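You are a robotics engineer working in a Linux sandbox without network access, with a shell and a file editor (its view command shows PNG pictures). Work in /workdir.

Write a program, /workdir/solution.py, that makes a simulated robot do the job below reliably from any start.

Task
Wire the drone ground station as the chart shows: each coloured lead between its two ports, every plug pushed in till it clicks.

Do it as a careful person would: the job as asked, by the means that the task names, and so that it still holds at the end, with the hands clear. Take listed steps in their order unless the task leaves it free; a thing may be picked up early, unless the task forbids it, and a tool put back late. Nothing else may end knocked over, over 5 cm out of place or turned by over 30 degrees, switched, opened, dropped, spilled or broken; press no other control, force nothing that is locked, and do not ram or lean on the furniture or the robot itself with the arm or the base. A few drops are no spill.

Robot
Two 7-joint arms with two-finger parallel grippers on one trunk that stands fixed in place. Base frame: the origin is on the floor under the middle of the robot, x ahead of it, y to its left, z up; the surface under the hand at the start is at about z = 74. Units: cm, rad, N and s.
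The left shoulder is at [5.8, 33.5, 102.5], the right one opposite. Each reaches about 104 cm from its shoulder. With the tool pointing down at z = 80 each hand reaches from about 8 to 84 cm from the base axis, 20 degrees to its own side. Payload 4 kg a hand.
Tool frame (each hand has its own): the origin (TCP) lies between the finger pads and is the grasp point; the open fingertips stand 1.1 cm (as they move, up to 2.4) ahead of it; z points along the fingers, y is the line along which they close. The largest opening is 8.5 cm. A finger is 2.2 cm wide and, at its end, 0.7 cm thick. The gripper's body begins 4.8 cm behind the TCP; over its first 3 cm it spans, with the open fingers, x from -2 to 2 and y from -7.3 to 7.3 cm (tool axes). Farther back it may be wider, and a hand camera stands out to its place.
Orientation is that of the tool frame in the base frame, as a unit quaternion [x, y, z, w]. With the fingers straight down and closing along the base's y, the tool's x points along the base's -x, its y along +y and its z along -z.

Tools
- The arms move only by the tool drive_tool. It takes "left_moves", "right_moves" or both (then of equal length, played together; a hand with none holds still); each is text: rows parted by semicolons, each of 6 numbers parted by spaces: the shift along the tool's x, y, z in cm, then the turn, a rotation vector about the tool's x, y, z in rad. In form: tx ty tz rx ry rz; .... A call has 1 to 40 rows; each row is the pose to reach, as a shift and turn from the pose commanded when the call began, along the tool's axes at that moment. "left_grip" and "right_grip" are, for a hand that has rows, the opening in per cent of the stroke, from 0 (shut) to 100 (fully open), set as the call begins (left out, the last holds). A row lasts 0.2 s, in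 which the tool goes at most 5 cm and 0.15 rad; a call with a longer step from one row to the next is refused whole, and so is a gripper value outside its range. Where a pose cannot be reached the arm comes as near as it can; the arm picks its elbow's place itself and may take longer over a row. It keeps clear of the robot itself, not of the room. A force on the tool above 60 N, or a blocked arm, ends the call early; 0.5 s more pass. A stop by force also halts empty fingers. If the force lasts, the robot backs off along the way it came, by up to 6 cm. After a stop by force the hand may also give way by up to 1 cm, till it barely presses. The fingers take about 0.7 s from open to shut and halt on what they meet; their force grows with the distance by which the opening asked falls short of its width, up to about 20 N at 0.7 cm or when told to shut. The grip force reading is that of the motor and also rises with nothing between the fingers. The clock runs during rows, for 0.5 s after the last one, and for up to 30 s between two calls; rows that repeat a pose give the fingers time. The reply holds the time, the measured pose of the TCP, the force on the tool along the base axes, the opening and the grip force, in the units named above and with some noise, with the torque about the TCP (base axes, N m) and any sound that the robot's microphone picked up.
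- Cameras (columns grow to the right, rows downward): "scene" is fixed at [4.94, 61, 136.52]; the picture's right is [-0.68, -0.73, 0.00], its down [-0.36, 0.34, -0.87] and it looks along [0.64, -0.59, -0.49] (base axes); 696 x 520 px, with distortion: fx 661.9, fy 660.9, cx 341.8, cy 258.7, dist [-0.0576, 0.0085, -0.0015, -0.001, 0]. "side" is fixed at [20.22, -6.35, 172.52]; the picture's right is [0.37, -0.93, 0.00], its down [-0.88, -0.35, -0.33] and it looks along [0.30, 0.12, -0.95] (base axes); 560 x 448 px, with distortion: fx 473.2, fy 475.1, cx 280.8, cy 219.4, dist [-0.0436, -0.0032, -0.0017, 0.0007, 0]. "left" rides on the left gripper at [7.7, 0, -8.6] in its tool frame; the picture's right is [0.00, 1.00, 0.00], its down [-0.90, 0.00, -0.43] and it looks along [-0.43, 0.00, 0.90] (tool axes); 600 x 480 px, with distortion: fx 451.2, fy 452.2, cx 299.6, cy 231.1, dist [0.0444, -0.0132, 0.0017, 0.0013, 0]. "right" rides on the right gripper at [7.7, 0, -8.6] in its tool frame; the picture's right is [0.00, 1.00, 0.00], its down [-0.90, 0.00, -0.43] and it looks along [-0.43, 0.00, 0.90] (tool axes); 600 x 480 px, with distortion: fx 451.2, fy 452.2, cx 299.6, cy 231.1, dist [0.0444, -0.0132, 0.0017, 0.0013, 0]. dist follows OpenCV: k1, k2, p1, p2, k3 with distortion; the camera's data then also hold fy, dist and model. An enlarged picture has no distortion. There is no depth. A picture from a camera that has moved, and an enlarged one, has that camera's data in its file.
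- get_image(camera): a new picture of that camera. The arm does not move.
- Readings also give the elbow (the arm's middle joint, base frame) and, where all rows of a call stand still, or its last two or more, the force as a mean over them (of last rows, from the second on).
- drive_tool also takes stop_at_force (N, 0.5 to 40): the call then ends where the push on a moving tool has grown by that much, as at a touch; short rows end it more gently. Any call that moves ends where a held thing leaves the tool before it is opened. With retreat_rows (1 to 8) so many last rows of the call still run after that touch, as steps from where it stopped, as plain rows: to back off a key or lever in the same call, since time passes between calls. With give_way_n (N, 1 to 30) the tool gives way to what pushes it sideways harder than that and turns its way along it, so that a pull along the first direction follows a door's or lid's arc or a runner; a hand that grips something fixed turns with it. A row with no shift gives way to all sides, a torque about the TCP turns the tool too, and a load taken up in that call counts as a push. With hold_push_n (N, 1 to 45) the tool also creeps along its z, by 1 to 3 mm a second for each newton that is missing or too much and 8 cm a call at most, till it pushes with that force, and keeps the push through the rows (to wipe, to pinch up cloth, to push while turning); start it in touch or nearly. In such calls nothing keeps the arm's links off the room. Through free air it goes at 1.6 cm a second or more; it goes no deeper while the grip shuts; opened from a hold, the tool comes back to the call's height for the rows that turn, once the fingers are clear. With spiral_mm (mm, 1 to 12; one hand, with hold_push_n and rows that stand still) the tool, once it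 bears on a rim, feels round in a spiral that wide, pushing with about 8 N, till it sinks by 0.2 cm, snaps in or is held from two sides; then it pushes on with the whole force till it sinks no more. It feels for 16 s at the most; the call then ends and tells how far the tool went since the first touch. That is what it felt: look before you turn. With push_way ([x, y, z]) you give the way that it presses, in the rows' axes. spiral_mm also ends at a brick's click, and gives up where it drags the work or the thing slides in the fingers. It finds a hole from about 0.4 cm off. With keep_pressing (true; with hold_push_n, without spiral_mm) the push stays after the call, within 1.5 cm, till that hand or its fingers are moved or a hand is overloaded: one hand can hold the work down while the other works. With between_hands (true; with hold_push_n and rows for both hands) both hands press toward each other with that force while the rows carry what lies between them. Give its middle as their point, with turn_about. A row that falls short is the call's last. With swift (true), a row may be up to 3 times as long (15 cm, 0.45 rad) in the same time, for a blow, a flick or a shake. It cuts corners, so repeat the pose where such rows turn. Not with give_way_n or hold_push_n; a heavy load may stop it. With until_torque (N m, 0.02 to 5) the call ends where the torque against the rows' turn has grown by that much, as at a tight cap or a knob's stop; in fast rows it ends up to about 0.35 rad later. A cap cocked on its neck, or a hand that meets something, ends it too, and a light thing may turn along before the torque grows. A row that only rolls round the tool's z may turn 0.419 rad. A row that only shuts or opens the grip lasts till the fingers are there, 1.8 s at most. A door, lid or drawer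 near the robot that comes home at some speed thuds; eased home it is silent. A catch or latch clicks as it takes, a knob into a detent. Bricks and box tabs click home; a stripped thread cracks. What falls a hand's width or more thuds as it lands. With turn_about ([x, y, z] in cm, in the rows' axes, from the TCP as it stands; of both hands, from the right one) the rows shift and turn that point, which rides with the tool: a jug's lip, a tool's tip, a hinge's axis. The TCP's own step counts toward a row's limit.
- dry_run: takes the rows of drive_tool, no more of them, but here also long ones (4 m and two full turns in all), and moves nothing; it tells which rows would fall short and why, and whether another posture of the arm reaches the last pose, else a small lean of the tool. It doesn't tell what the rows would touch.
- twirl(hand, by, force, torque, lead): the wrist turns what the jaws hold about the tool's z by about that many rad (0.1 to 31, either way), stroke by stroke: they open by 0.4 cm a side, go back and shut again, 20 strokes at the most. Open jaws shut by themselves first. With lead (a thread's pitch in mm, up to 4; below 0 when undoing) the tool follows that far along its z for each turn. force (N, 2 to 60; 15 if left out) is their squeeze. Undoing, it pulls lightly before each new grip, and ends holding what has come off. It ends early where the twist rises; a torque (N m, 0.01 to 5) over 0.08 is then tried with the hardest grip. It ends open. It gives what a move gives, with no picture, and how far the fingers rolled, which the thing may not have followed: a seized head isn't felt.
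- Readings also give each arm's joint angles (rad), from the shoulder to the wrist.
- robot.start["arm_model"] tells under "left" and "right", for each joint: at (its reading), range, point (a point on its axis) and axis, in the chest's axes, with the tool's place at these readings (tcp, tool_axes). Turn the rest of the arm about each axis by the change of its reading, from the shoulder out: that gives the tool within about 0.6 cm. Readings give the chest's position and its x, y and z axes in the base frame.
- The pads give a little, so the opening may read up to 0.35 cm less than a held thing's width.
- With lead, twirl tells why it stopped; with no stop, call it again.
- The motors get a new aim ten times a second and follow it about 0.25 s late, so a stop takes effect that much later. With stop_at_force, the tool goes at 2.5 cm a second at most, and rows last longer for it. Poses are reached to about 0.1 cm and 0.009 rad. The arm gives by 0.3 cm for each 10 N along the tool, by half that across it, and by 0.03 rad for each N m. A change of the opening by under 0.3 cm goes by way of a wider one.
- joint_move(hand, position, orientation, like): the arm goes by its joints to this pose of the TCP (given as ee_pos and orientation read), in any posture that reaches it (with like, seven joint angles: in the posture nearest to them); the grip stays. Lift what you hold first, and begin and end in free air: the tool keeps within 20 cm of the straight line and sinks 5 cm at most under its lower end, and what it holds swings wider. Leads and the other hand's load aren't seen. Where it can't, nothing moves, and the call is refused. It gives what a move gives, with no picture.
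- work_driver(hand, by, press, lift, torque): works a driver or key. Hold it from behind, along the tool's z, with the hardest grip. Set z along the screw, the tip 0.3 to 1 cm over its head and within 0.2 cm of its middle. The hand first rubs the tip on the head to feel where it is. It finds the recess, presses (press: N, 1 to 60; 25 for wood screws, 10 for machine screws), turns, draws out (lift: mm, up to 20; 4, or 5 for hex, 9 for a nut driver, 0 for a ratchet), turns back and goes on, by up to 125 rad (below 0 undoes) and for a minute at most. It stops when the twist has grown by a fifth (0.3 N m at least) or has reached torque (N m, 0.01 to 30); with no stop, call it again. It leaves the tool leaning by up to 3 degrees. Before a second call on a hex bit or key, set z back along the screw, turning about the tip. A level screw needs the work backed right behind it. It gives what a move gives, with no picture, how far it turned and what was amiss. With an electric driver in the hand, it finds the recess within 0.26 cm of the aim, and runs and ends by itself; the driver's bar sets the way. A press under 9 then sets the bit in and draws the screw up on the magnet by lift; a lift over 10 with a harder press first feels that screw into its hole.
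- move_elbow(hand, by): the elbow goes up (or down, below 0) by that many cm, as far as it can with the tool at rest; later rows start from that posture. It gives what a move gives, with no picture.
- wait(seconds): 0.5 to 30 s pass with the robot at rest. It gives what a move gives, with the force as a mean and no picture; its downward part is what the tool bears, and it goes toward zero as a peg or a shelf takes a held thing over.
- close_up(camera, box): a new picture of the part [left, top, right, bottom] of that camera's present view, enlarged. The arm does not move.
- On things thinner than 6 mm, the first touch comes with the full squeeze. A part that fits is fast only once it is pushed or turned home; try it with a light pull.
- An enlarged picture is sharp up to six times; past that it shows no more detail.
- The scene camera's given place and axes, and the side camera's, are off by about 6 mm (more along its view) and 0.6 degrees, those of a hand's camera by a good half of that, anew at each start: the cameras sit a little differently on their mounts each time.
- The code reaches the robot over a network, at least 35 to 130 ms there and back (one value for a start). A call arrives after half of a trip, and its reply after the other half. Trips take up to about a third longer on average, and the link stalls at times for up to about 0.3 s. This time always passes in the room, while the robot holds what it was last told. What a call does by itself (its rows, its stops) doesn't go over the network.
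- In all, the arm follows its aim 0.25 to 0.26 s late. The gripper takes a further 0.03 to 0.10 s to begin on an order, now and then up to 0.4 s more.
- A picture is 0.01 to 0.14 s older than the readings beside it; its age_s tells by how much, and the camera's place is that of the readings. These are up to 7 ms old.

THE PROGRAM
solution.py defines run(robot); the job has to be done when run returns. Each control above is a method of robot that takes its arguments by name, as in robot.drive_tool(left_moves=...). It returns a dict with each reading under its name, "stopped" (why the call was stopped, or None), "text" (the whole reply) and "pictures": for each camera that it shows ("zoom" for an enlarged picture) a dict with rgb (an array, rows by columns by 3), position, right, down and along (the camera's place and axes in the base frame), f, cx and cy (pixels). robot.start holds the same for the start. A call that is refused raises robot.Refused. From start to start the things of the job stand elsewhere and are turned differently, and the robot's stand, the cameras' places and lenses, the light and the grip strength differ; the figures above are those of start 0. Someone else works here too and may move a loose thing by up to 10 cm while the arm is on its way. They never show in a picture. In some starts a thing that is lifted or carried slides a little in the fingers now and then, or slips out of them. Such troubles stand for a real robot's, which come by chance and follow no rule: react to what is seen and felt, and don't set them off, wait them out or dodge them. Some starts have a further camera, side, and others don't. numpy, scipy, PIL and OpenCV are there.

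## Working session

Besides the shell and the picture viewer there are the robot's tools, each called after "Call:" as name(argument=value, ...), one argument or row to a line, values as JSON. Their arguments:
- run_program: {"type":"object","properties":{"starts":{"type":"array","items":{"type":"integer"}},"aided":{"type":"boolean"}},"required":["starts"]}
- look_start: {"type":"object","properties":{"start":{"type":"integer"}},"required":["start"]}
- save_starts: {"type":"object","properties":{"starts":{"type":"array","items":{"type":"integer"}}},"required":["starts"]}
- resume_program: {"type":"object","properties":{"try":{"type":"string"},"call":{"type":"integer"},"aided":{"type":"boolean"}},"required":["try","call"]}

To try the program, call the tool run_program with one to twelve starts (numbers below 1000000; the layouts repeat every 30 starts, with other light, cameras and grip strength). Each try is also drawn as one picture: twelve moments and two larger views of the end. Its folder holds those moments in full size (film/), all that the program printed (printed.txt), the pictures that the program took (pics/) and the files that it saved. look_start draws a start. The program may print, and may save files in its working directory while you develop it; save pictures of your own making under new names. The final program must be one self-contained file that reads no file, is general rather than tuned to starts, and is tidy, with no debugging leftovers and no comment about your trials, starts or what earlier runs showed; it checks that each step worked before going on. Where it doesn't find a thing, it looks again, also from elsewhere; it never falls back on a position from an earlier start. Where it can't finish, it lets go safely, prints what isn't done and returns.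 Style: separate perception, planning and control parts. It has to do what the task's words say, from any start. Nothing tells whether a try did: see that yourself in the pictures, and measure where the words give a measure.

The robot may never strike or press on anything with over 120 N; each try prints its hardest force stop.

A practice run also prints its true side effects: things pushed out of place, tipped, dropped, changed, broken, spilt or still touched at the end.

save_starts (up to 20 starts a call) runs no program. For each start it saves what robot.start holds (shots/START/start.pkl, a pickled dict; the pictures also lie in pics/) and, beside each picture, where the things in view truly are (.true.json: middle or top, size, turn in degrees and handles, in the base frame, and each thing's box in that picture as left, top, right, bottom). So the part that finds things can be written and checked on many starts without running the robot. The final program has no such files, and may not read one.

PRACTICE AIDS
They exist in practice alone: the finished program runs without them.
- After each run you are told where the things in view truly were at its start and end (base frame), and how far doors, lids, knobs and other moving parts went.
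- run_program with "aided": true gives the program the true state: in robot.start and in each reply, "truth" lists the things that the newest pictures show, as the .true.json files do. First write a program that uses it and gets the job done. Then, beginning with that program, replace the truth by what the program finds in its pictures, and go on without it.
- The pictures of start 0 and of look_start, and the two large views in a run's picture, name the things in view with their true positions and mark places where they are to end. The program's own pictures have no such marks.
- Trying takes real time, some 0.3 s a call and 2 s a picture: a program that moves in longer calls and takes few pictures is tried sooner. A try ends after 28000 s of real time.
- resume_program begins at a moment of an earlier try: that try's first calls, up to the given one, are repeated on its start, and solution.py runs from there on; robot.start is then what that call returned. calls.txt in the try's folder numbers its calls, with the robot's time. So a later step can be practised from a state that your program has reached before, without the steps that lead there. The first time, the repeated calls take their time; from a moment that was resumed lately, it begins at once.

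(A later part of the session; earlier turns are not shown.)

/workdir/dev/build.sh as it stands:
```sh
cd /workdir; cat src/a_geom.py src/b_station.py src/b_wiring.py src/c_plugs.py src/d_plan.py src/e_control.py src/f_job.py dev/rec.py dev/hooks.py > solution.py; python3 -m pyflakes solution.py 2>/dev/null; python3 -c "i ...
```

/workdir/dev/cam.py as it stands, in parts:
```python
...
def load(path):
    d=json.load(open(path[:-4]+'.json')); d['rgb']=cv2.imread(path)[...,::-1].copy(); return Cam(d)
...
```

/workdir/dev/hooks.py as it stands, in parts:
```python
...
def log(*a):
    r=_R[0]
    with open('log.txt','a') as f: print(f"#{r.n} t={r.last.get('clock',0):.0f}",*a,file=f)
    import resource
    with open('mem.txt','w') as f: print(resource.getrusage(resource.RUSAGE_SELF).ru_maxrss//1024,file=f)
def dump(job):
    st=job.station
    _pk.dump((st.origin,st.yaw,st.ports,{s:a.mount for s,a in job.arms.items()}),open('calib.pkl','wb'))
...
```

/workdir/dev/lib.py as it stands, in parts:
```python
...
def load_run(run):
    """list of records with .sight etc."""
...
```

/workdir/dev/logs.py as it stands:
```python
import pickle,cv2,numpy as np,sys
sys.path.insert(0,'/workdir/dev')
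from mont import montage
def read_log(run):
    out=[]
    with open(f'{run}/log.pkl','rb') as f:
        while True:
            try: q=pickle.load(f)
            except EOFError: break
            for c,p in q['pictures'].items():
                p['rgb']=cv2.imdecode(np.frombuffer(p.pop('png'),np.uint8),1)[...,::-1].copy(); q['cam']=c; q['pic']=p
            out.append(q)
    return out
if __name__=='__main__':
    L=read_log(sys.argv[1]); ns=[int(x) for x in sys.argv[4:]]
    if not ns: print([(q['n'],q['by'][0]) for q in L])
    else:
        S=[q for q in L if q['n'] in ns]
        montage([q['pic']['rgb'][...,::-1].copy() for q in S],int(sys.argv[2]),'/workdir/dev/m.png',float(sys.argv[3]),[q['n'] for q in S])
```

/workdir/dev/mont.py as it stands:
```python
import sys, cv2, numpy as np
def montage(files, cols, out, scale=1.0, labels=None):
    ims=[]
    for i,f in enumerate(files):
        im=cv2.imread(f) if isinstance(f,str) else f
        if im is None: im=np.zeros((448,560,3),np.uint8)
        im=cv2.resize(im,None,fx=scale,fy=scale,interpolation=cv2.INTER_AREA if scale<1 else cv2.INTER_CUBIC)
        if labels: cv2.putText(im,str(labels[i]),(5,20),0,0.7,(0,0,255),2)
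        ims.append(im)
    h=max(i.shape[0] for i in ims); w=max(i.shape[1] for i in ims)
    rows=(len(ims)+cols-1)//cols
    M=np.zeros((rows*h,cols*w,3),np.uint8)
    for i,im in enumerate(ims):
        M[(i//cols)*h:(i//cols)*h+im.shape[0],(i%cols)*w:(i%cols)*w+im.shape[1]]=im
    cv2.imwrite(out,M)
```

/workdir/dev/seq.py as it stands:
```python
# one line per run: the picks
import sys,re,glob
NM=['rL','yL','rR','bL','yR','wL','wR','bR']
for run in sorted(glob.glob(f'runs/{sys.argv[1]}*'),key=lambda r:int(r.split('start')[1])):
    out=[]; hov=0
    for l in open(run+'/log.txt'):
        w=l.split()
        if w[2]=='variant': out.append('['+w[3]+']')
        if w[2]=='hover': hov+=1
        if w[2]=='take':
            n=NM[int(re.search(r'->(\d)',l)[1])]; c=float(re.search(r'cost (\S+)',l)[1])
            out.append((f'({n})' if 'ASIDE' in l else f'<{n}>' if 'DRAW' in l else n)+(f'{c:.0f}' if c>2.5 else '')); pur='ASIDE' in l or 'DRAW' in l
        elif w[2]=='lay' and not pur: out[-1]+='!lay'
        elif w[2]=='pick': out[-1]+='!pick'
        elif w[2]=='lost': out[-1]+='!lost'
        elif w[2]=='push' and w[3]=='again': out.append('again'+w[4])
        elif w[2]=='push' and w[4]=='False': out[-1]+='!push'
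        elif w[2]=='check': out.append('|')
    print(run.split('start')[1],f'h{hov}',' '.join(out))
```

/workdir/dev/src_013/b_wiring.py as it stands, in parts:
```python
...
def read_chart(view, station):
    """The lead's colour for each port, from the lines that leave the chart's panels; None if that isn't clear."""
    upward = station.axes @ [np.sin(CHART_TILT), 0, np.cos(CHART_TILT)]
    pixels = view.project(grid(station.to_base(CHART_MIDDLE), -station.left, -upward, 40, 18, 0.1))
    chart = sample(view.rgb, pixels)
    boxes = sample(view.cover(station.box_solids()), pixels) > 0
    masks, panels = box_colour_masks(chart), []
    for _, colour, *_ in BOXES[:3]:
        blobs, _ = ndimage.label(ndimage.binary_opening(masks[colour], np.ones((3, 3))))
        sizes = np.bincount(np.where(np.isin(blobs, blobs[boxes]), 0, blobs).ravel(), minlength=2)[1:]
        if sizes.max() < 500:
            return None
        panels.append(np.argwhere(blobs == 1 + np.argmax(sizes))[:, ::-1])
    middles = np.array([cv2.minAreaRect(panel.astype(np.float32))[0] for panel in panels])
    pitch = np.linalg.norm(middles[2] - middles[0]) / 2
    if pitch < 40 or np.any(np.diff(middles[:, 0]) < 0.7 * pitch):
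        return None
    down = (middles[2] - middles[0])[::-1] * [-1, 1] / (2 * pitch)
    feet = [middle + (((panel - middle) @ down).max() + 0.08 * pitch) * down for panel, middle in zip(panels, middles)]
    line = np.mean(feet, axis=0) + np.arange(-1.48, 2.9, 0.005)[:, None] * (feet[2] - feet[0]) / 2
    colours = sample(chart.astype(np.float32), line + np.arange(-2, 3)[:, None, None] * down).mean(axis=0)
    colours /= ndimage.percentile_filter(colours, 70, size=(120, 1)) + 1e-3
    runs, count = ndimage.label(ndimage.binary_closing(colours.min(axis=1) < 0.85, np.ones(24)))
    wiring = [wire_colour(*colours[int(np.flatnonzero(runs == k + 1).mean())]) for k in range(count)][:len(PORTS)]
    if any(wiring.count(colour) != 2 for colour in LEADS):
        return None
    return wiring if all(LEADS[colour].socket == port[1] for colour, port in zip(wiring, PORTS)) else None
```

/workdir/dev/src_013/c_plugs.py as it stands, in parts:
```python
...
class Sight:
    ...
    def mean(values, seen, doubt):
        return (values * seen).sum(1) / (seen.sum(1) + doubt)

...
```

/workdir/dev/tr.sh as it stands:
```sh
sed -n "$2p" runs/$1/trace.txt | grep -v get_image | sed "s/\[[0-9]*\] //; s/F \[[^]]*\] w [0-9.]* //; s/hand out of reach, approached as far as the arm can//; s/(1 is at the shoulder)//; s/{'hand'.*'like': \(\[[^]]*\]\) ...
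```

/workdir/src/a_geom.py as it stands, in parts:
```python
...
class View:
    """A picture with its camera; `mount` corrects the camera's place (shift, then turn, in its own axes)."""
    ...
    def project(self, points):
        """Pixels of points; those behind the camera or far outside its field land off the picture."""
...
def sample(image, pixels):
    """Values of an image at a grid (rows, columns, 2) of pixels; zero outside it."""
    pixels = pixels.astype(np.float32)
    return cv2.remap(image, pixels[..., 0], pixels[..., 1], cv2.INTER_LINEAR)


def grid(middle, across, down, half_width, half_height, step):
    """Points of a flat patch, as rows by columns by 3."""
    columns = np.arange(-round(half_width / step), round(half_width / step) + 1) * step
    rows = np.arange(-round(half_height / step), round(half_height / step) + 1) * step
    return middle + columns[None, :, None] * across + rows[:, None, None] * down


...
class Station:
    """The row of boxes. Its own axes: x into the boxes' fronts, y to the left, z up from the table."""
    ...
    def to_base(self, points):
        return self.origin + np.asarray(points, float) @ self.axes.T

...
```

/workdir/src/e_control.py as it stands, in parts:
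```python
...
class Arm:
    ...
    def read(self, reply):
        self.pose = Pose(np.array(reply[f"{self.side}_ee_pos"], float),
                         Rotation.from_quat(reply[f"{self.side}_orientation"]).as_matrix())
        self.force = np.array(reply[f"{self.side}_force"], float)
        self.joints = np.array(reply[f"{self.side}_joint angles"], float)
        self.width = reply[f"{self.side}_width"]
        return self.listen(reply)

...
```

Call:
run_program(
  starts=[23,27,28,2,5,10,6,14,17,19,22,29],
  aided=true,
)

```text
start 23: the program ran to its end; ended at 496 s after 317 calls; force stops 0; side effects: none; picture: runs/015_start23/film.png
truly, at the start (base frame, cm): black lead middle [33.9, 14.2, 74.3]; black plug middle [48.7, 34.1, 74.7], turned -97.0 degrees; black plug middle [43.7, -8.6, 74.7], turned -97.0 degrees; yellow lead middle [39.6, 12.1, 74.3]; yellow plug middle [51.9, 27.7, 74.7], turned -95.0 degrees; yellow plug middle [49.3, -5.2, 74.7], turned -95.0 degrees; red lead middle [41.3, 12.8, 74.3]; red plug middle [49.9, 24.5, 74.7], turned -89.0 degrees; red plug middle [50.5, 1.5, 74.7], turned -89.0 degrees; white lead middle [44.4, 13.8, 74.3]; white plug middle [52.0, 19.0, 74.6], turned -100.0 degrees; white plug middle [49.7, 6.2, 74.6], turned -100.0 degrees; battery cell middle [44.8, -24.4, 78.0], turned -90.0 degrees; battery cell middle [50.0, -24.4, 78.0], turned -90.0 degrees; battery cell middle [44.8, -29.6, 78.0], turned -90.0 degrees; battery cell middle [55.2, -24.4, 78.0], turned -90.0 degrees
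truly, at the end (base frame, cm): black lead middle [42.5, 4.8, 75.3]; black plug middle [57.5, 17.2, 77.7], turned -90.0 degrees; black plug middle [57.5, -11.5, 77.6], turned -90.0 degrees; yellow lead middle [45.0, 20.2, 75.2]; yellow plug middle [57.7, 30.6, 77.6], turned -90.0 degrees; yellow plug middle [57.7, 9.2, 77.6], turned -90.0 degrees; red lead middle [47.5, 29.5, 75.9]; red plug middle [57.5, 36.0, 77.6], turned -90.0 degrees; red plug middle [57.5, 22.6, 77.6], turned -90.0 degrees; white lead middle [50.4, -0.6, 77.4]; white plug middle [57.4, 3.8, 77.7], turned -91.0 degrees; white plug middle [57.5, -5.2, 77.7], turned -89.0 degrees; cell spacer middle [42.1, -46.0, 76.0], turned -90.0 degrees; contact board middle [35.9, -46.0, 76.3], turned -90.0 degrees; pack parts board middle [39.0, -46.0, 74.7], turned -90.0 degrees; battery cell middle [44.8, -29.6, 78.0], turned -90.0 degrees
red plug clicked into supply DC A
yellow plug clicked into receiver VIDEO OUT
white plug clicked into monitor SCREEN
white plug clicked into recorder SCREEN
yellow plug clicked into recorder VIDEO IN
black plug clicked into supply DC B
black plug clicked into monitor DC IN
red plug clicked into receiver DC IN
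All eight plugs are in.

start 27: the program ran to its end; ended at 396 s after 239 calls; force stops 0; side effects: none; picture: runs/015_start27/film.png
truly, at the start (base frame, cm): black lead middle [31.4, -9.6, 74.3]; black plug middle [40.2, 13.1, 74.7], turned -81.0 degrees; black plug middle [47.5, -29.2, 74.7], turned -84.0 degrees; yellow lead middle [34.0, -7.5, 74.3]; yellow plug middle [46.3, 8.2, 74.7], turned -93.0 degrees; yellow plug middle [43.6, -24.7, 74.7], turned -94.0 degrees; red lead middle [33.8, -8.2, 74.5]; red plug middle [42.5, 3.4, 74.7], turned -89.0 degrees; red plug middle [42.9, -19.6, 74.7], turned -89.0 degrees; white lead middle [38.3, -7.4, 74.3]; white plug middle [44.2, -0.2, 74.6], turned -84.0 degrees; white plug middle [45.5, -13.2, 74.6], turned -84.0 degrees; battery cell middle [45.0, -44.4, 78.0], turned -90.0 degrees; battery cell middle [50.2, -44.4, 78.0], turned -90.0 degrees; battery cell middle [39.8, -44.4, 78.0], turned -90.0 degrees; battery cell middle [45.0, -49.6, 78.0], turned -90.0 degrees
truly, at the end (base frame, cm): black lead middle [37.8, -14.7, 75.2]; black plug middle [52.5, -2.8, 77.6], turned -90.0 degrees; black plug middle [52.5, -31.5, 77.6], turned -90.0 degrees; yellow lead middle [41.7, 1.5, 75.4]; yellow plug middle [52.7, 10.6, 77.6], turned -90.0 degrees; yellow plug middle [52.7, -10.8, 77.6], turned -90.0 degrees; red lead middle [42.6, 8.5, 75.9]; red plug middle [52.5, 16.0, 77.6], turned -90.0 degrees; red plug middle [52.5, 2.6, 77.6], turned -90.0 degrees; white lead middle [45.5, -20.3, 76.7]; white plug middle [52.5, -16.2, 77.7], turned -90.0 degrees; white plug middle [52.5, -25.1, 77.6], turned -90.0 degrees; battery cell middle [39.8, -49.6, 78.0], turned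 -90.0 degrees; battery cell middle [45.0, -49.6, 78.0], turned -90.0 degrees; battery cell middle [39.8, -44.4, 78.0], turned -90.0 degrees; battery cell middle [45.0, -44.4, 78.0], turned -90.0 degrees
yellow plug clicked into receiver VIDEO OUT
red plug clicked into receiver DC IN
white plug clicked into recorder SCREEN
yellow plug clicked into recorder VIDEO IN
black plug clicked into supply DC B
black plug clicked into monitor DC IN
red plug clicked into supply DC A
white plug clicked into monitor SCREEN
All eight plugs are in.

start 28: the program ran to its end; ended at 354 s after 212 calls; force stops 0; side effects: none; picture: runs/015_start28/film.png
truly, at the start (base frame, cm): black lead middle [44.0, 7.9, 74.3]; black plug middle [56.8, 28.9, 74.7], turned -91.0 degrees; black plug middle [54.8, -14.0, 74.7], turned -91.0 degrees; yellow lead middle [43.2, 6.0, 74.4]; yellow plug middle [54.4, 22.3, 74.7], turned -91.0 degrees; yellow plug middle [54.2, -10.6, 74.7], turned -91.0 degrees; red lead middle [49.7, 8.0, 74.3]; red plug middle [59.7, 18.5, 74.7], turned -97.0 degrees; red plug middle [57.2, -4.4, 74.7], turned -96.0 degrees; white lead middle [46.8, 9.1, 74.6]; white plug middle [55.1, 13.5, 74.6], turned -106.0 degrees; white plug middle [51.4, 1.3, 74.7], turned -104.0 degrees; battery cell middle [49.8, -29.4, 78.0], turned -90.0 degrees; battery cell middle [55.0, -29.4, 78.0], turned -90.0 degrees; battery cell middle [49.8, -34.6, 78.0], turned -90.0 degrees; battery cell middle [60.2, -29.4, 78.0], turned -90.0 degrees
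truly, at the end (base frame, cm): black lead middle [47.4, -0.2, 75.3]; black plug middle [62.5, 12.2, 77.6], turned -90.0 degrees; black plug middle [62.5, -16.5, 77.6], turned -90.0 degrees; yellow lead middle [50.3, 13.3, 75.3]; yellow plug middle [62.7, 25.6, 77.6], turned -90.0 degrees; yellow plug middle [62.7, 4.2, 77.6], turned -90.0 degrees; red lead middle [52.5, 24.4, 75.9]; red plug middle [62.5, 31.0, 77.6], turned -90.0 degrees; red plug middle [62.5, 17.6, 77.7], turned -90.0 degrees; white lead middle [55.4, -5.7, 77.2]; white plug middle [62.5, -1.2, 77.7], turned -90.0 degrees; white plug middle [62.5, -10.1, 77.7], turned -89.0 degrees; contact board middle [40.9, -51.0, 76.3], turned -90.0 degrees; cell spacer middle [47.1, -51.0, 76.0], turned -90.0 degrees; pack parts board middle [44.0, -51.0, 74.7], turned -90.0 degrees; battery cell middle [49.8, -34.6, 78.0], turned -90.0 degrees
yellow plug clicked into receiver VIDEO OUT
red plug clicked into receiver DC IN
red plug clicked into supply DC A
white plug clicked into monitor SCREEN
white plug clicked into recorder SCREEN
black plug clicked into supply DC B
yellow plug clicked into recorder VIDEO IN
black plug clicked into monitor DC IN
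All eight plugs are in.

start 2: the program ran to its end; ended at 358 s after 213 calls; force stops 0; side effects: none; picture: runs/015_start2/film.png
truly, at the start (base frame, cm): black lead middle [34.0, 10.8, 74.3]; black plug middle [50.1, 29.6, 74.7], turned -101.0 degrees; black plug middle [42.3, -12.6, 74.7], turned -101.0 degrees; yellow lead middle [39.8, 10.8, 74.3]; yellow plug middle [53.7, 24.9, 74.7], turned -101.0 degrees; yellow plug middle [47.5, -7.5, 74.7], turned -101.0 degrees; red lead middle [45.5, 8.6, 74.3]; red plug middle [54.5, 20.5, 74.7], turned -87.0 degrees; red plug middle [54.2, -2.5, 74.7], turned -86.0 degrees; white lead middle [46.9, 10.2, 74.4]; white plug middle [56.4, 11.6, 74.6], turned -124.0 degrees; white plug middle [47.7, 0.9, 74.7], turned -130.0 degrees; battery cell middle [44.8, -29.4, 78.0], turned -90.0 degrees; battery cell middle [50.0, -29.4, 78.0], turned -90.0 degrees; battery cell middle [55.2, -29.4, 78.0], turned -90.0 degrees; battery cell middle [44.8, -34.6, 78.0], turned -90.0 degrees
truly, at the end (base frame, cm): black lead middle [42.1, -1.3, 75.3]; black plug middle [57.5, 12.2, 77.6], turned -90.0 degrees; black plug middle [57.5, -16.5, 77.6], turned -90.0 degrees; yellow lead middle [45.1, 13.7, 75.3]; yellow plug middle [57.7, 25.6, 77.6], turned -90.0 degrees; yellow plug middle [57.7, 4.2, 77.6], turned -90.0 degrees; red lead middle [47.5, 24.5, 76.0]; red plug middle [57.5, 31.0, 77.6], turned -90.0 degrees; red plug middle [57.5, 17.6, 77.6], turned -90.0 degrees; white lead middle [50.4, -5.6, 77.1]; white plug middle [57.5, -1.2, 77.7], turned -91.0 degrees; white plug middle [57.5, -10.1, 77.6], turned -90.0 degrees; cell spacer middle [42.1, -51.0, 76.0], turned -90.0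 degrees; contact board middle [35.9, -51.0, 76.3], turned -90.0 degrees; pack parts board middle [39.0, -51.0, 74.7], turned -90.0 degrees; battery cell middle [44.8, -34.6, 78.0], turned -90.0 degrees
yellow plug clicked into receiver VIDEO OUT
red plug clicked into receiver DC IN
red plug clicked into supply DC A
white plug clicked into monitor SCREEN
white plug clicked into recorder SCREEN
yellow plug clicked into recorder VIDEO IN
black plug clicked into monitor DC IN
black plug clicked into supply DC B
All eight plugs are in.

start 5: the program ran to its end; ended at 546 s after 341 calls; force stops 0; side effects: none; picture: runs/015_start5/film.png
truly, at the start (base frame, cm): black lead middle [30.9, 0.9, 74.2]; black plug middle [43.6, 22.3, 74.7], turned -91.0 degrees; black plug middle [43.2, -20.7, 74.7], turned -91.0 degrees; yellow lead middle [39.9, 10.1, 74.3]; yellow plug middle [52.7, 25.2, 74.7], turned -97.0 degrees; yellow plug middle [48.9, -7.6, 74.7], turned -97.0 degrees; red lead middle [42.9, 7.7, 74.3]; red plug middle [51.7, 19.3, 74.7], turned -90.0 degrees; red plug middle [51.9, -3.7, 74.7], turned -89.0 degrees; white lead middle [43.3, 7.0, 74.3]; white plug middle [50.1, 13.3, 74.6], turned -91.0 degrees; white plug middle [49.8, 0.3, 74.6], turned -91.0 degrees; battery cell middle [50.0, -29.4, 78.0], turned -90.0 degrees; battery cell middle [55.2, -29.4, 78.0], turned -90.0 degrees; battery cell middle [44.8, -29.4, 78.0], turned -90.0 degrees; battery cell middle [50.0, -34.6, 78.0], turned -90.0 degrees
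truly, at the end (base frame, cm): black lead middle [42.1, -1.5, 75.1]; black plug middle [57.5, 12.2, 77.6], turned -90.0 degrees; black plug middle [57.5, -16.5, 77.6], turned -90.0 degrees; yellow lead middle [46.7, 18.2, 75.2]; yellow plug middle [57.7, 25.7, 77.6], turned -91.0 degrees; yellow plug middle [57.7, 4.2, 77.6], turned -90.0 degrees; red lead middle [47.5, 25.1, 75.9]; red plug middle [57.5, 31.0, 77.6], turned -90.0 degrees; red plug middle [57.3, 17.6, 77.7], turned -91.0 degrees; white lead middle [51.0, -4.6, 76.1]; white plug middle [57.5, -1.2, 77.6], turned -90.0 degrees; white plug middle [57.5, -10.1, 77.6], turned -90.0 degrees; cell spacer middle [42.1, -51.0, 76.0], turned -90.0 degrees; contact board middle [35.9, -51.0, 76.3], turned -90.0 degrees; pack parts board middle [39.0, -51.0, 74.7], turned -90.0 degrees; battery cell middle [44.8, -34.6, 78.0], turned -90.0 degrees
yellow plug clicked into receiver VIDEO OUT
red plug clicked into receiver DC IN
red plug clicked into supply DC A
yellow plug clicked into recorder VIDEO IN
black plug clicked into monitor DC IN
black plug clicked into supply DC B
white plug clicked into monitor SCREEN
white plug clicked into recorder SCREEN
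All eight plugs are in.

start 10: the program ran to its end; ended at 410 s after 222 calls; force stops 0; side effects: none; picture: runs/015_start10/film.png
truly, at the start (base frame, cm): black lead middle [45.1, -2.7, 74.3]; black plug middle [59.7, 17.3, 74.7], turned -96.0 degrees; black plug middle [55.1, -25.5, 74.7], turned -96.0 degrees; yellow lead middle [51.8, -2.9, 74.3]; yellow plug middle [62.6, 13.8, 74.7], turned -89.0 degrees; yellow plug middle [63.2, -19.1, 74.7], turned -91.0 degrees; red lead middle [49.1, -2.1, 74.5]; red plug middle [57.4, 9.8, 74.7], turned -87.0 degrees; red plug middle [58.6, -13.2, 74.7], turned -88.0 degrees; white lead middle [55.9, -1.6, 74.3]; white plug middle [63.5, 3.6, 74.6], turned -100.0 degrees; white plug middle [61.2, -9.2, 74.6], turned -100.0 degrees; battery cell middle [54.8, -39.4, 78.0], turned -90.0 degrees; battery cell middle [60.0, -39.4, 78.0], turned -90.0 degrees; battery cell middle [54.8, -44.6, 78.0], turned -90.0 degrees; battery cell middle [65.2, -39.4, 78.0], turned -90.0 degrees
truly, at the end (base frame, cm): black lead middle [52.1, -11.2, 75.2]; black plug middle [67.5, 2.2, 77.6], turned -90.0 degrees; black plug middle [67.5, -26.5, 77.6], turned -90.0 degrees; yellow lead middle [55.0, 3.9, 75.3]; yellow plug middle [67.7, 15.6, 77.6], turned -90.0 degrees; yellow plug middle [67.7, -5.8, 77.6], turned -90.0 degrees; red lead middle [57.5, 14.5, 76.0]; red plug middle [67.5, 21.0, 77.6], turned -90.0 degrees; red plug middle [67.5, 7.6, 77.6], turned -90.0 degrees; white lead middle [64.5, -17.4, 77.9]; white plug middle [67.5, -11.2, 77.7], turned -88.0 degrees; white plug middle [67.4, -20.1, 77.7], turned 90.0 degrees; contact board middle [45.9, -61.0, 76.3], turned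 -90.0 degrees; battery cell middle [54.8, -44.6, 78.0], turned -90.0 degrees; cell spacer middle [52.1, -61.0, 76.0], turned -90.0 degrees; pack parts board middle [49.0, -61.0, 74.7], turned -90.0 degrees
yellow plug clicked into receiver VIDEO OUT
red plug clicked into receiver DC IN
white plug clicked into recorder SCREEN
white plug clicked into monitor SCREEN
red plug clicked into supply DC A
yellow plug clicked into recorder VIDEO IN
black plug clicked into monitor DC IN
black plug clicked into supply DC B
All eight plugs are in.

start 6: the program ran to its end; ended at 490 s after 305 calls; force stops 0; side effects: none; picture: runs/015_start6/film.png
truly, at the start (base frame, cm): black lead middle [43.0, 8.0, 74.3]; black plug middle [58.2, 28.2, 74.7], turned -94.0 degrees; black plug middle [53.1, -14.5, 74.7], turned -99.0 degrees; yellow lead middle [43.8, 7.2, 74.3]; yellow plug middle [55.6, 23.1, 74.7], turned -90.0 degrees; yellow plug middle [53.9, -9.8, 74.7], turned -93.0 degrees; red lead middle [44.5, 5.1, 74.3]; red plug middle [53.1, 17.4, 74.7], turned -87.0 degrees; red plug middle [53.5, -5.8, 74.7], turned -84.0 degrees; white lead middle [50.6, 5.0, 74.3]; white plug middle [55.4, 12.9, 74.6], turned -76.0 degrees; white plug middle [58.6, 0.3, 74.6], turned -76.0 degrees; battery cell middle [49.8, -29.4, 78.0], turned -90.0 degrees; battery cell middle [55.0, -29.4, 78.0], turned -90.0 degrees; battery cell middle [49.8, -34.6, 78.0], turned -90.0 degrees; battery cell middle [60.2, -29.4, 78.0], turned -90.0 degrees
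truly, at the end (base frame, cm): black lead middle [51.6, 2.5, 76.0]; black plug middle [62.5, 12.2, 77.7], turned -90.0 degrees; black plug middle [62.5, -16.5, 77.6], turned -91.0 degrees; yellow lead middle [52.5, 9.8, 75.5]; yellow plug middle [62.7, 25.6, 77.6], turned -90.0 degrees; yellow plug middle [62.7, 4.2, 77.6], turned -89.0 degrees; red lead middle [52.1, 24.5, 75.9]; red plug middle [62.5, 31.0, 77.6], turned -90.0 degrees; red plug middle [62.3, 17.6, 77.6], turned -90.0 degrees; white lead middle [55.4, -5.6, 77.2]; white plug middle [62.5, -1.2, 77.7], turned -90.0 degrees; white plug middle [62.5, -10.1, 77.6], turned -90.0 degrees; contact board middle [40.9, -51.0, 76.3], turned -90.0 degrees; cell spacer middle [47.1, -51.0, 76.0], turned -90.0 degrees; pack parts board middle [44.0, -51.0, 74.7], turned -90.0 degrees; battery cell middle [49.8, -34.6, 78.0], turned -90.0 degrees
red plug clicked into receiver DC IN
red plug clicked into supply DC A
white plug clicked into monitor SCREEN
white plug clicked into recorder SCREEN
yellow plug clicked into receiver VIDEO OUT
yellow plug clicked into recorder VIDEO IN
black plug clicked into monitor DC IN
red plug clicked into receiver DC IN
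black plug clicked into supply DC B
All eight plugs are in.

start 14: the program ran to its end; ended at 52 s after 35 calls; force stops 0; side effects: none; picture: runs/015_start14/film.png
truly, at the start (base frame, cm): black lead middle [37.4, 6.7, 74.3]; black plug middle [50.1, 28.0, 74.7], turned -91.0 degrees; black plug middle [49.5, -15.0, 74.7], turned -91.0 degrees; yellow lead middle [44.2, 4.3, 74.3]; yellow plug middle [51.7, 22.8, 74.7], turned -78.0 degrees; yellow plug middle [58.6, -9.5, 74.7], turned -78.0 degrees; red lead middle [45.9, 7.1, 74.3]; red plug middle [55.4, 18.1, 74.7], turned -93.0 degrees; red plug middle [54.2, -4.9, 74.7], turned -92.0 degrees; white lead middle [52.1, 6.6, 74.3]; white plug middle [57.3, 14.2, 74.6], turned -79.0 degrees; white plug middle [59.8, 1.5, 74.6], turned -79.0 degrees; battery cell middle [49.8, -29.4, 78.0], turned -90.0 degrees; battery cell middle [55.0, -29.4, 78.0], turned -90.0 degrees; battery cell middle [49.8, -34.6, 78.0], turned -90.0 degrees; battery cell middle [60.2, -29.4, 78.0], turned -90.0 degrees
truly, at the end (base frame, cm): black lead middle [37.4, 6.7, 74.3]; black plug middle [50.1, 28.0, 74.7], turned -91.0 degrees; black plug middle [49.5, -15.0, 74.7], turned -91.0 degrees; yellow lead middle [44.2, 4.3, 74.3]; yellow plug middle [51.7, 22.8, 74.7], turned -78.0 degrees; yellow plug middle [58.6, -9.5, 74.7], turned -78.0 degrees; red lead middle [45.9, 7.1, 74.3]; red plug middle [55.4, 18.1, 74.7], turned -93.0 degrees; red plug middle [54.2, -4.9, 74.7], turned -92.0 degrees; white lead middle [52.1, 6.6, 74.3]; white plug middle [57.3, 14.2, 74.6], turned -79.0 degrees; white plug middle [59.8, 1.5, 74.6], turned -79.0 degrees; contact board middle [40.9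, -51.0, 76.3], turned -90.0 degrees; cell spacer middle [47.1, -51.0, 76.0], turned -90.0 degrees; pack parts board middle [44.0, -51.0, 74.7], turned -90.0 degrees; battery cell middle [49.8, -34.6, 78.0], turned -90.0 degrees
Not done: the chart could not be read. Still without a plug: receiver DC IN, receiver VIDEO OUT, supply DC A, supply DC B, recorder VIDEO IN, recorder SCREEN, monitor SCREEN, monitor DC IN.

start 17: the program ran to its end; ended at 499 s after 282 calls; force stops 0; side effects: none; picture: runs/015_start17/film.png
truly, at the start (base frame, cm): black lead middle [43.8, 1.0, 74.3]; black plug middle [53.9, 23.7, 74.7], turned -84.0 degrees; black plug middle [58.4, -19.1, 74.7], turned -84.0 degrees; yellow lead middle [48.3, -0.4, 74.3]; yellow plug middle [56.7, 17.6, 74.7], turned -81.0 degrees; yellow plug middle [61.7, -15.0, 74.7], turned -81.0 degrees; red lead middle [52.2, 0.9, 74.4]; red plug middle [59.7, 13.3, 74.7], turned -85.0 degrees; red plug middle [61.8, -9.5, 74.7], turned -82.0 degrees; white lead middle [52.2, 1.8, 74.4]; white plug middle [58.8, 7.6, 74.6], turned -95.0 degrees; white plug middle [58.9, -4.1, 74.6], turned -87.0 degrees; battery cell middle [54.8, -34.4, 78.0], turned -90.0 degrees; battery cell middle [60.0, -34.4, 78.0], turned -90.0 degrees; battery cell middle [54.8, -39.6, 78.0], turned -90.0 degrees; battery cell middle [60.0, -39.6, 78.0], turned -90.0 degrees
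truly, at the end (base frame, cm): black lead middle [52.1, -6.1, 75.3]; black plug middle [67.5, 7.2, 77.7], turned -90.0 degrees; black plug middle [67.5, -21.5, 77.6], turned -90.0 degrees; yellow lead middle [54.8, 9.5, 75.4]; yellow plug middle [67.7, 20.6, 77.6], turned -90.0 degrees; yellow plug middle [67.7, -0.8, 77.6], turned -90.0 degrees; red lead middle [62.5, 14.2, 75.8]; red plug middle [67.5, 25.9, 77.6], turned -88.0 degrees; red plug middle [67.5, 12.5, 77.6], turned -87.0 degrees; white lead middle [60.5, -10.5, 76.9]; white plug middle [67.5, -6.2, 77.7], turned -90.0 degrees; white plug middle [67.5, -15.1, 77.6], turned -91.0 degrees; contact board middle [45.9, -56.0, 76.3], turned -90.0 degrees; cell spacer middle [52.1, -56.0, 76.0], turned -90.0 degrees; pack parts board middle [49.0, -56.0, 74.7], turned -90.0 degrees; battery cell middle [54.8, -39.6, 78.0], turned -90.0 degrees
red plug clicked into receiver DC IN
red plug clicked into supply DC A
white plug clicked into monitor SCREEN
yellow plug clicked into recorder VIDEO IN
yellow plug clicked into receiver VIDEO OUT
black plug clicked into supply DC B
black plug clicked into monitor DC IN
white plug clicked into recorder SCREEN
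All eight plugs are in.

start 19: the program ran to its end; ended at 367 s after 216 calls; force stops 0; side effects: none; picture: runs/015_start19/film.png
truly, at the start (base frame, cm): black lead middle [32.7, 2.9, 74.2]; black plug middle [41.2, 26.2, 74.7], turned -80.0 degrees; black plug middle [48.6, -16.1, 74.7], turned -80.0 degrees; yellow lead middle [43.2, 6.7, 74.3]; yellow plug middle [52.5, 24.2, 74.7], turned -84.0 degrees; yellow plug middle [55.9, -8.7, 74.7], turned -84.0 degrees; red lead middle [38.5, 9.5, 74.4]; red plug middle [48.0, 20.7, 74.7], turned -92.0 degrees; red plug middle [46.8, -2.3, 74.7], turned -92.0 degrees; white lead middle [44.7, 9.2, 74.3]; white plug middle [52.2, 14.6, 74.6], turned -99.0 degrees; white plug middle [50.2, 1.8, 74.6], turned -99.0 degrees; battery cell middle [44.8, -29.4, 78.0], turned -90.0 degrees; battery cell middle [50.0, -29.4, 78.0], turned -90.0 degrees; battery cell middle [55.2, -29.4, 78.0], turned -90.0 degrees; battery cell middle [44.8, -34.6, 78.0], turned -90.0 degrees
truly, at the end (base frame, cm): black lead middle [41.9, -2.8, 75.2]; black plug middle [57.5, 12.2, 77.6], turned -90.0 degrees; black plug middle [57.5, -16.5, 77.7], turned -90.0 degrees; yellow lead middle [45.0, 14.6, 75.4]; yellow plug middle [57.7, 25.6, 77.6], turned -90.0 degrees; yellow plug middle [57.7, 4.2, 77.6], turned -90.0 degrees; red lead middle [47.4, 24.5, 76.0]; red plug middle [57.5, 31.0, 77.6], turned -90.0 degrees; red plug middle [57.5, 17.6, 77.6], turned -90.0 degrees; white lead middle [54.7, -7.3, 77.9]; white plug middle [57.5, -1.2, 77.6], turned -89.0 degrees; white plug middle [57.5, -10.1, 77.7], turned 89.0 degrees; cell spacer middle [42.1, -51.0, 76.0], turned -90.0 degrees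; contact board middle [35.9, -51.0, 76.3], turned -90.0 degrees; pack parts board middle [39.0, -51.0, 74.7], turned -90.0 degrees; battery cell middle [44.8, -34.6, 78.0], turned -90.0 degrees
red plug clicked into receiver DC IN
white plug clicked into recorder SCREEN
white plug clicked into monitor SCREEN
red plug clicked into supply DC A
yellow plug clicked into receiver VIDEO OUT
yellow plug clicked into recorder VIDEO IN
black plug clicked into monitor DC IN
black plug clicked into supply DC B
All eight plugs are in.

start 22: the program ran to its end; ended at 458 s after 276 calls; force stops 0; side effects: none; picture: runs/015_start22/film.png
truly, at the start (base frame, cm): black lead middle [39.9, 5.7, 74.3]; black plug middle [47.5, 28.9, 74.7], turned -79.0 degrees; black plug middle [56.4, -13.0, 74.7], turned -79.0 degrees; yellow lead middle [35.5, 6.5, 74.3]; yellow plug middle [45.6, 23.6, 74.7], turned -86.0 degrees; yellow plug middle [47.5, -9.3, 74.7], turned -87.0 degrees; red lead middle [41.6, 6.1, 74.3]; red plug middle [49.2, 18.5, 74.7], turned -84.0 degrees; red plug middle [51.7, -4.4, 74.7], turned -84.0 degrees; white lead middle [43.7, 8.7, 74.3]; white plug middle [51.7, 13.3, 74.6], turned -105.0 degrees; white plug middle [48.4, 0.7, 74.6], turned -105.0 degrees; battery cell middle [44.8, -29.4, 78.0], turned -90.0 degrees; battery cell middle [50.0, -29.4, 78.0], turned -90.0 degrees; battery cell middle [55.2, -29.4, 78.0], turned -90.0 degrees; battery cell middle [44.8, -34.6, 78.0], turned -90.0 degrees
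truly, at the end (base frame, cm): black lead middle [44.9, 1.2, 75.3]; black plug middle [57.5, 12.2, 77.7], turned -90.0 degrees; black plug middle [57.5, -16.5, 77.7], turned -90.0 degrees; yellow lead middle [45.1, 13.0, 75.4]; yellow plug middle [57.7, 25.6, 77.6], turned -90.0 degrees; yellow plug middle [57.6, 4.2, 77.6], turned -90.0 degrees; red lead middle [55.9, 23.1, 77.6]; red plug middle [57.4, 31.0, 77.7], turned -90.0 degrees; red plug middle [57.5, 17.6, 77.6], turned 90.0 degrees; white lead middle [50.6, -5.3, 76.7]; white plug middle [57.5, -1.2, 77.6], turned -91.0 degrees; white plug middle [57.5, -10.1, 77.7], turned -90.0 degrees; cell spacer middle [42.1, -51.0, 76.0], turned -90.0 degrees; contact board middle [35.9, -51.0, 76.3], turned -90.0 degrees; pack parts board middle [39.0, -51.0, 74.7], turned -90.0 degrees; battery cell middle [44.8, -34.6, 78.0], turned -90.0 degrees
red plug clicked into receiver DC IN
white plug clicked into recorder SCREEN
yellow plug clicked into receiver VIDEO OUT
red plug clicked into supply DC A
white plug clicked into monitor SCREEN
yellow plug clicked into recorder VIDEO IN
black plug clicked into monitor DC IN
black plug clicked into supply DC B
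All eight plugs are in.

start 29: the program ran to its end; ended at 354 s after 205 calls; force stops 0; side effects: none; picture: runs/015_start29/film.png
truly, at the start (base frame, cm): black lead middle [41.9, -3.4, 74.3]; black plug middle [53.3, 18.1, 74.7], turned -91.0 degrees; black plug middle [54.4, -24.9, 74.7], turned -90.0 degrees; yellow lead middle [42.3, -5.3, 74.3]; yellow plug middle [49.7, 12.2, 74.7], turned -87.0 degrees; yellow plug middle [55.8, -20.5, 74.7], turned -80.0 degrees; red lead middle [47.9, -2.5, 74.3]; red plug middle [57.0, 8.8, 74.7], turned -91.0 degrees; red plug middle [56.6, -14.2, 74.7], turned -91.0 degrees; white lead middle [46.6, -0.9, 74.6]; white plug middle [54.0, 4.7, 74.6], turned -96.0 degrees; white plug middle [52.2, -8.2, 74.6], turned -96.0 degrees; battery cell middle [49.8, -39.4, 78.0], turned -90.0 degrees; battery cell middle [55.0, -39.4, 78.0], turned -90.0 degrees; battery cell middle [60.2, -39.4, 78.0], turned -90.0 degrees; battery cell middle [49.8, -44.6, 78.0], turned -90.0 degrees
truly, at the end (base frame, cm): black lead middle [50.0, -6.7, 75.3]; black plug middle [62.5, 2.2, 77.7], turned -90.0 degrees; black plug middle [62.5, -26.5, 77.6], turned -90.0 degrees; yellow lead middle [50.4, 2.7, 75.3]; yellow plug middle [62.7, 15.6, 77.6], turned -90.0 degrees; yellow plug middle [62.7, -5.8, 77.6], turned -90.0 degrees; red lead middle [52.8, 12.6, 76.1]; red plug middle [62.5, 21.0, 77.6], turned -90.0 degrees; red plug middle [62.5, 7.5, 77.6], turned -88.0 degrees; white lead middle [55.4, -15.6, 77.4]; white plug middle [62.4, -11.1, 77.7], turned -92.0 degrees; white plug middle [62.5, -20.1, 77.7], turned -89.0 degrees; battery cell middle [49.8, -44.6, 78.0], turned -90.0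 degrees; contact board middle [40.9, -61.0, 76.3], turned -90.0 degrees; cell spacer middle [47.1, -61.0, 76.0], turned -90.0 degrees; pack parts board middle [44.0, -61.0, 74.7], turned -90.0 degrees
red plug clicked into receiver DC IN
red plug clicked into supply DC A
white plug clicked into monitor SCREEN
white plug clicked into recorder SCREEN
yellow plug clicked into receiver VIDEO OUT
yellow plug clicked into recorder VIDEO IN
black plug clicked into monitor DC IN
black plug clicked into supply DC B
All eight plugs are in.
```

```bash
cd /workdir; python3 dev/seq.py 015; head -1 runs/015_start2/log.txt; cat runs/015*/mem.txt | tr '\n' ' '; python3 - <<'E'
exec(open('dev/lib.py').read())
ims=[];lab=[]
for run in sorted(glob.glob('runs/015*'),key=lambda r:int(r.split('start')[1])):
    name=run.split('/')[1]
    if not os.path.exists(run+'/calib.pkl'): continue
    st,L=load_run(name+'' if False else name); 
    takes=[(int(l.split()[0][1:]),l) for l in open(run+'/log.txt') if l.split()[2]=='take']
    k=[i for i,(n,l) in enumerate(takes) if '->0' in l and 'SET' not in l and 'DRAW' not in l]
    if not k or k[0]>3: continue
    n0=takes[k[0]][0]
    sv=[];prev=-9
    for n,q in L.items():
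        if 'survey' in q['by'] and 'view' in q:
            if n-prev>2: sv.append(n)
            prev=n
    for n in [max(x for x in sv if x<n0)]+[x for x in sv if x>n0+6][:2]:
        q=L[n]; ims.append(sample(q['view'].rgb[...,::-1].copy(),q['view'].project(grid(st.to_base([-13,0,0.7]),-st.left,-st.inward,32,17,0.125)))); lab.append(f'{name[9:]}:{n}')
montage(ims,6,'dev/m.png',0.5,lab)
E
```

```text
2 h10 [D] yL (bL) rL rR (yR) wR wL yR bR bL3 |
5 h17 [D] yL (bL) rL!lost rL (yR)3 wL3!lay rR3 yR3 bR3 <wR>4 <wR>5 bL7 <wL>7 <wR>6 (wR)5 wR wL |
6 h17 [E] rL rR (yR) wR wL yL yR bR bL7!pick bL9!pick <bL>10 | <rL>5 <rL>5 <rL>6 rL5 bL |
10 h12 [D] yL (bL) rL (yR)3 wL3 wR3 rR yR bR bL4 |
14 h0 [E]
17 h12 [E] rL rR (yR) wR yR3 yL3!push bL3!push bR3 <wL>4 <wL>5 wL |
19 h11 [E] rL (yR)3 wL3 wR3 rR yL yR bR <bL>5 bL |
22 h14 [E] rL (yR)3 wL3 yL4 rR3 wR yR <bR>4 bR <bL>5 bL |
23 h14 [D] (bL)3 rR3 yL (yR)3 wR3 wL3 yR3 bL3 bR3 <rL>9!pick <rL>10!pick <rL>12 <rL>15 rL7 |
27 h17 [D] yL (bL) rL (yR)3 wL3 yR3 bL3 bR4 rR6 wR |
28 h10 [D] yL (bL) rL rR wR3 wL3 bL3 <yR>4 yR bR |
29 h9 [E] rL rR (yR) wR wL yL yR bR bL!push |
#0 t=0 variant D /workdir/runs/015_start2
232 119 277 265 236 285 248 272 235 238 265 265 
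```

View /workdir/dev/m.png

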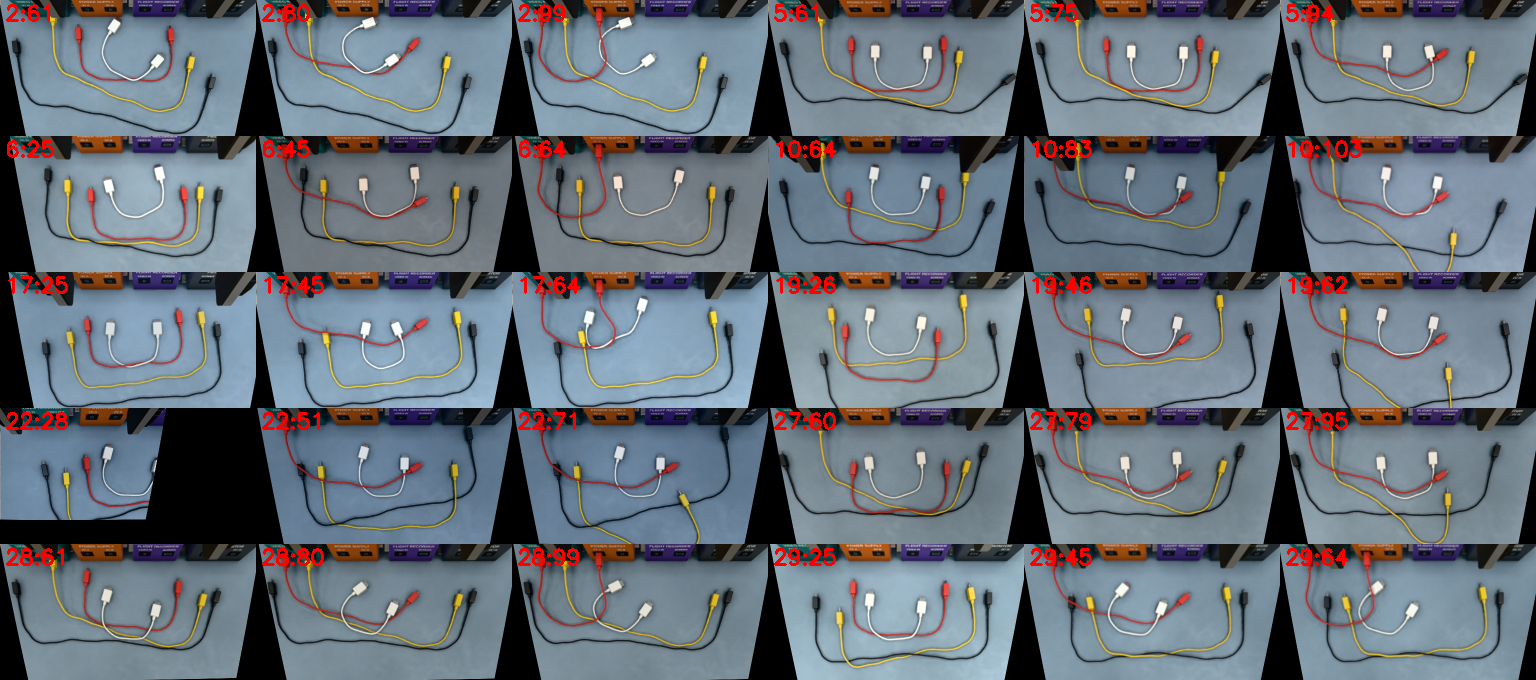

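```bash
cd /workdir; cat runs/015_start14/log.txt; sh dev/tr.sh 015_start14 1,35 170 | tail -12; cat dev/logs.py; python3 - <<'E'
exec(open('dev/lib.py').read())
L=read_log('runs/015_start14')
ims=[q['pic']['rgb'][...,::-1].copy() for q in L if 'read_wiring' in q['by']]
montage(ims,3,'dev/m.png',0.75,[str(i) for i in range(len(ims))])
E
```

```text
#0 t=0 variant E /workdir/runs/015_start14
#21 t=31 calibration [16, 9] 0.06 [63.97  8.12 73.88] [0, 0, 1, 1, 1, 2, 2, 2, 2, 2, 3, 3, 3, 3, 3, 4, 4, 4, 4, 5, 5, 5, 5, 6, 7]
14 24.8 drive r [57.5, -3.87, 88.75] j [0.5, 0.7, -0.3, 1.5, 0.8, 0.9, 1.5] []
16 26.9 drive r [61.07, -6.65, 94.22] j [0.1, 0.9, -0.8, 1.0, 0.6, 1.5, 2.4] []
18 28.8 drive r [56.61, 5.3, 87.8] j [0.6, 0.8, -0.4, 1.5, 1.0, 0.8, 1.7] []
20 30.9 drive r [59.73, 2.35, 92.55] j [0.2, 1.0, -1.0, 1.1, 0.9, 1.3, 2.6] []
22 33.4 drive r [52.55, 10.07, 115.27] j [0.6, 0.6, -0.8, 1.0, 1.0, 1.5, 1.9] []
24 34.9 drive r [50.59, 18.04, 112.11] j [0.8, 0.7, -0.7, 0.9, 1.1, 1.5, 1.7] []
26 36.9 drive r [50.65, 2.04, 112.16] j [0.4, 0.4, -0.8, 1.5, 1.0, 1.2, 1.7] []
28 38.8 drive r [58.93, 6.5, 114.43] j [0.5, 0.7, -0.8, 0.7, 0.9, 1.6, 2.2] []
30 40.7 drive r [56.54, 20.07, 106.25] j [0.8, 0.8, -0.6, 1.0, 1.3, 1.3, 1.7] []
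32 42.8 drive r [41.66, 3.98, 108.88] j [0.7, 0.3, -0.7, 1.8, 1.2, 1.2, 1.3] []
34 46.5 drive r {} [40.03, -54.04, 105.98] j [-0.3, 0.2, 0.3, 1.6, -0.1, 1.4, 2.9] []
35 51.8 joint r like[-1.45, 0.63, -1.59, 1.56, 0.63, 1.59, 2.11] [40.03, -53.99, 106.0] j [-1.4, 0.7, -1.5, 1.5, 0.7, 1.6, 2.1] []
import pickle,cv2,numpy as np,sys
sys.path.insert(0,'/workdir/dev')
from mont import montage
def read_log(run):
    out=[]
    with open(f'{run}/log.pkl','rb') as f:
        while True:
            try: q=pickle.load(f)
            except EOFError: break
            for c,p in q['pictures'].items():
                p['rgb']=cv2.imdecode(np.frombuffer(p.pop('png'),np.uint8),1)[...,::-1].copy(); q['cam']=c; q['pic']=p
            out.append(q)
    return out
if __name__=='__main__':
    L=read_log(sys.argv[1]); ns=[int(x) for x in sys.argv[4:]]
    if not ns: print([(q['n'],q['by'][0]) for q in L])
    else:
        S=[q for q in L if q['n'] in ns]
        montage([q['pic']['rgb'][...,::-1].copy() for q in S],int(sys.argv[2]),'/workdir/dev/m.png',float(sys.argv[3]),[q['n'] for q in S])
```

View /workdir/dev/m.png

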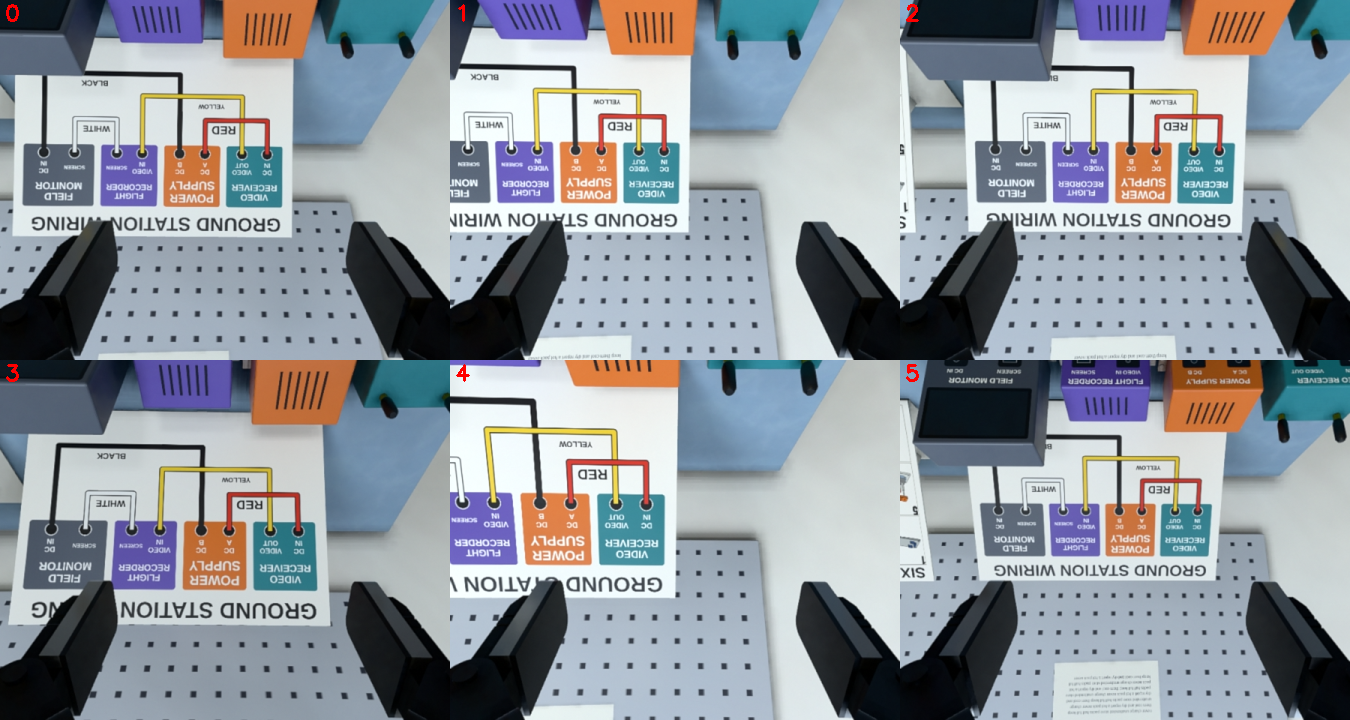

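```bash
cd /workdir; cat > dev/chart.py <<'E'
exec(open('dev/lib.py').read())
if not os.path.exists('dev/charts.pkl') or len(sys.argv)>1:
    out=[]
    for run in sorted(glob.glob('runs/01[1-9]*')+glob.glob('runs/0[2-9]*')):
        if not os.path.exists(run+'/log.pkl'): continue
        with open(run+'/log.pkl','rb') as f:
            Q=[]
            for _ in range(24):
                try: Q.append(pickle.load(f))
                except EOFError: break
        if os.path.exists(run+'/calib.pkl'): o,y,p,m=pickle.load(open(run+'/calib.pkl','rb'))
        else:
            g=re.search(r'calibration \[.*?\] \S+ \[(.*?)\]',open(run+'/log.txt').read()); o,y,m=np.array(g[1].split(),float),0.0,{'left':np.zeros(6),'right':np.zeros(6)}
        for q in Q:
            if 'read_wiring' in q['by']:
                (c,p),=q['pictures'].items(); out.append((run[5:],q['n'],o,y,m[c],p))
    pickle.dump(out,open('dev/charts.pkl','wb'))
C=[]
for run,n,o,y,m,p in pickle.load(open('dev/charts.pkl','rb')):
    p=dict(p); p['rgb']=cv2.imdecode(np.frombuffer(p['png'],np.uint8),1)[...,::-1].copy(); C.append((run,n,Station(o,y),View(p,m)))
W=['red','yellow','red','black','yellow','white','white','black']
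R=[read_chart(v,st) for run,n,st,v in C]
print(len(C),sum(r==W for r in R),[(c[0],c[1],r) for c,r in zip(C,R) if r!=W])
E
python3 dev/chart.py; python3 - <<'E'
exec(open('/workdir/dev/chart.py').read().split('W=[')[0])
src=open('src/b_wiring.py').read().replace("    if any(wiring.count","    print(np.round(pitch),wiring,[(int(np.flatnonzero(runs==k+1)[0]),int((runs==k+1).sum())) for k in range(count)],[colours[int(np.flatnonzero(runs == k + 1).mean())].round(2).tolist() for k in range(count)][5:7])\n    if any(wiring.count")
exec(src)
for run,n,st,v in C:
    if run=='015_start14': print(n,read_chart(v,st))
E
```

```text
69 56 [('012_start8', 22, None), ('012_start8', 24, None), ('012_start8', 26, None), ('012_start8', 28, None), ('012_start8', 30, None), ('012_start8', 32, None), ('014_start21', 26, None), ('015_start14', 23, None), ('015_start14', 25, None), ('015_start14', 27, None), ('015_start14', 29, None), ('015_start14', 31, None), ('015_start14', 33, None)]
23 None
25 None
27 None
29 None
31 None
33 None
```

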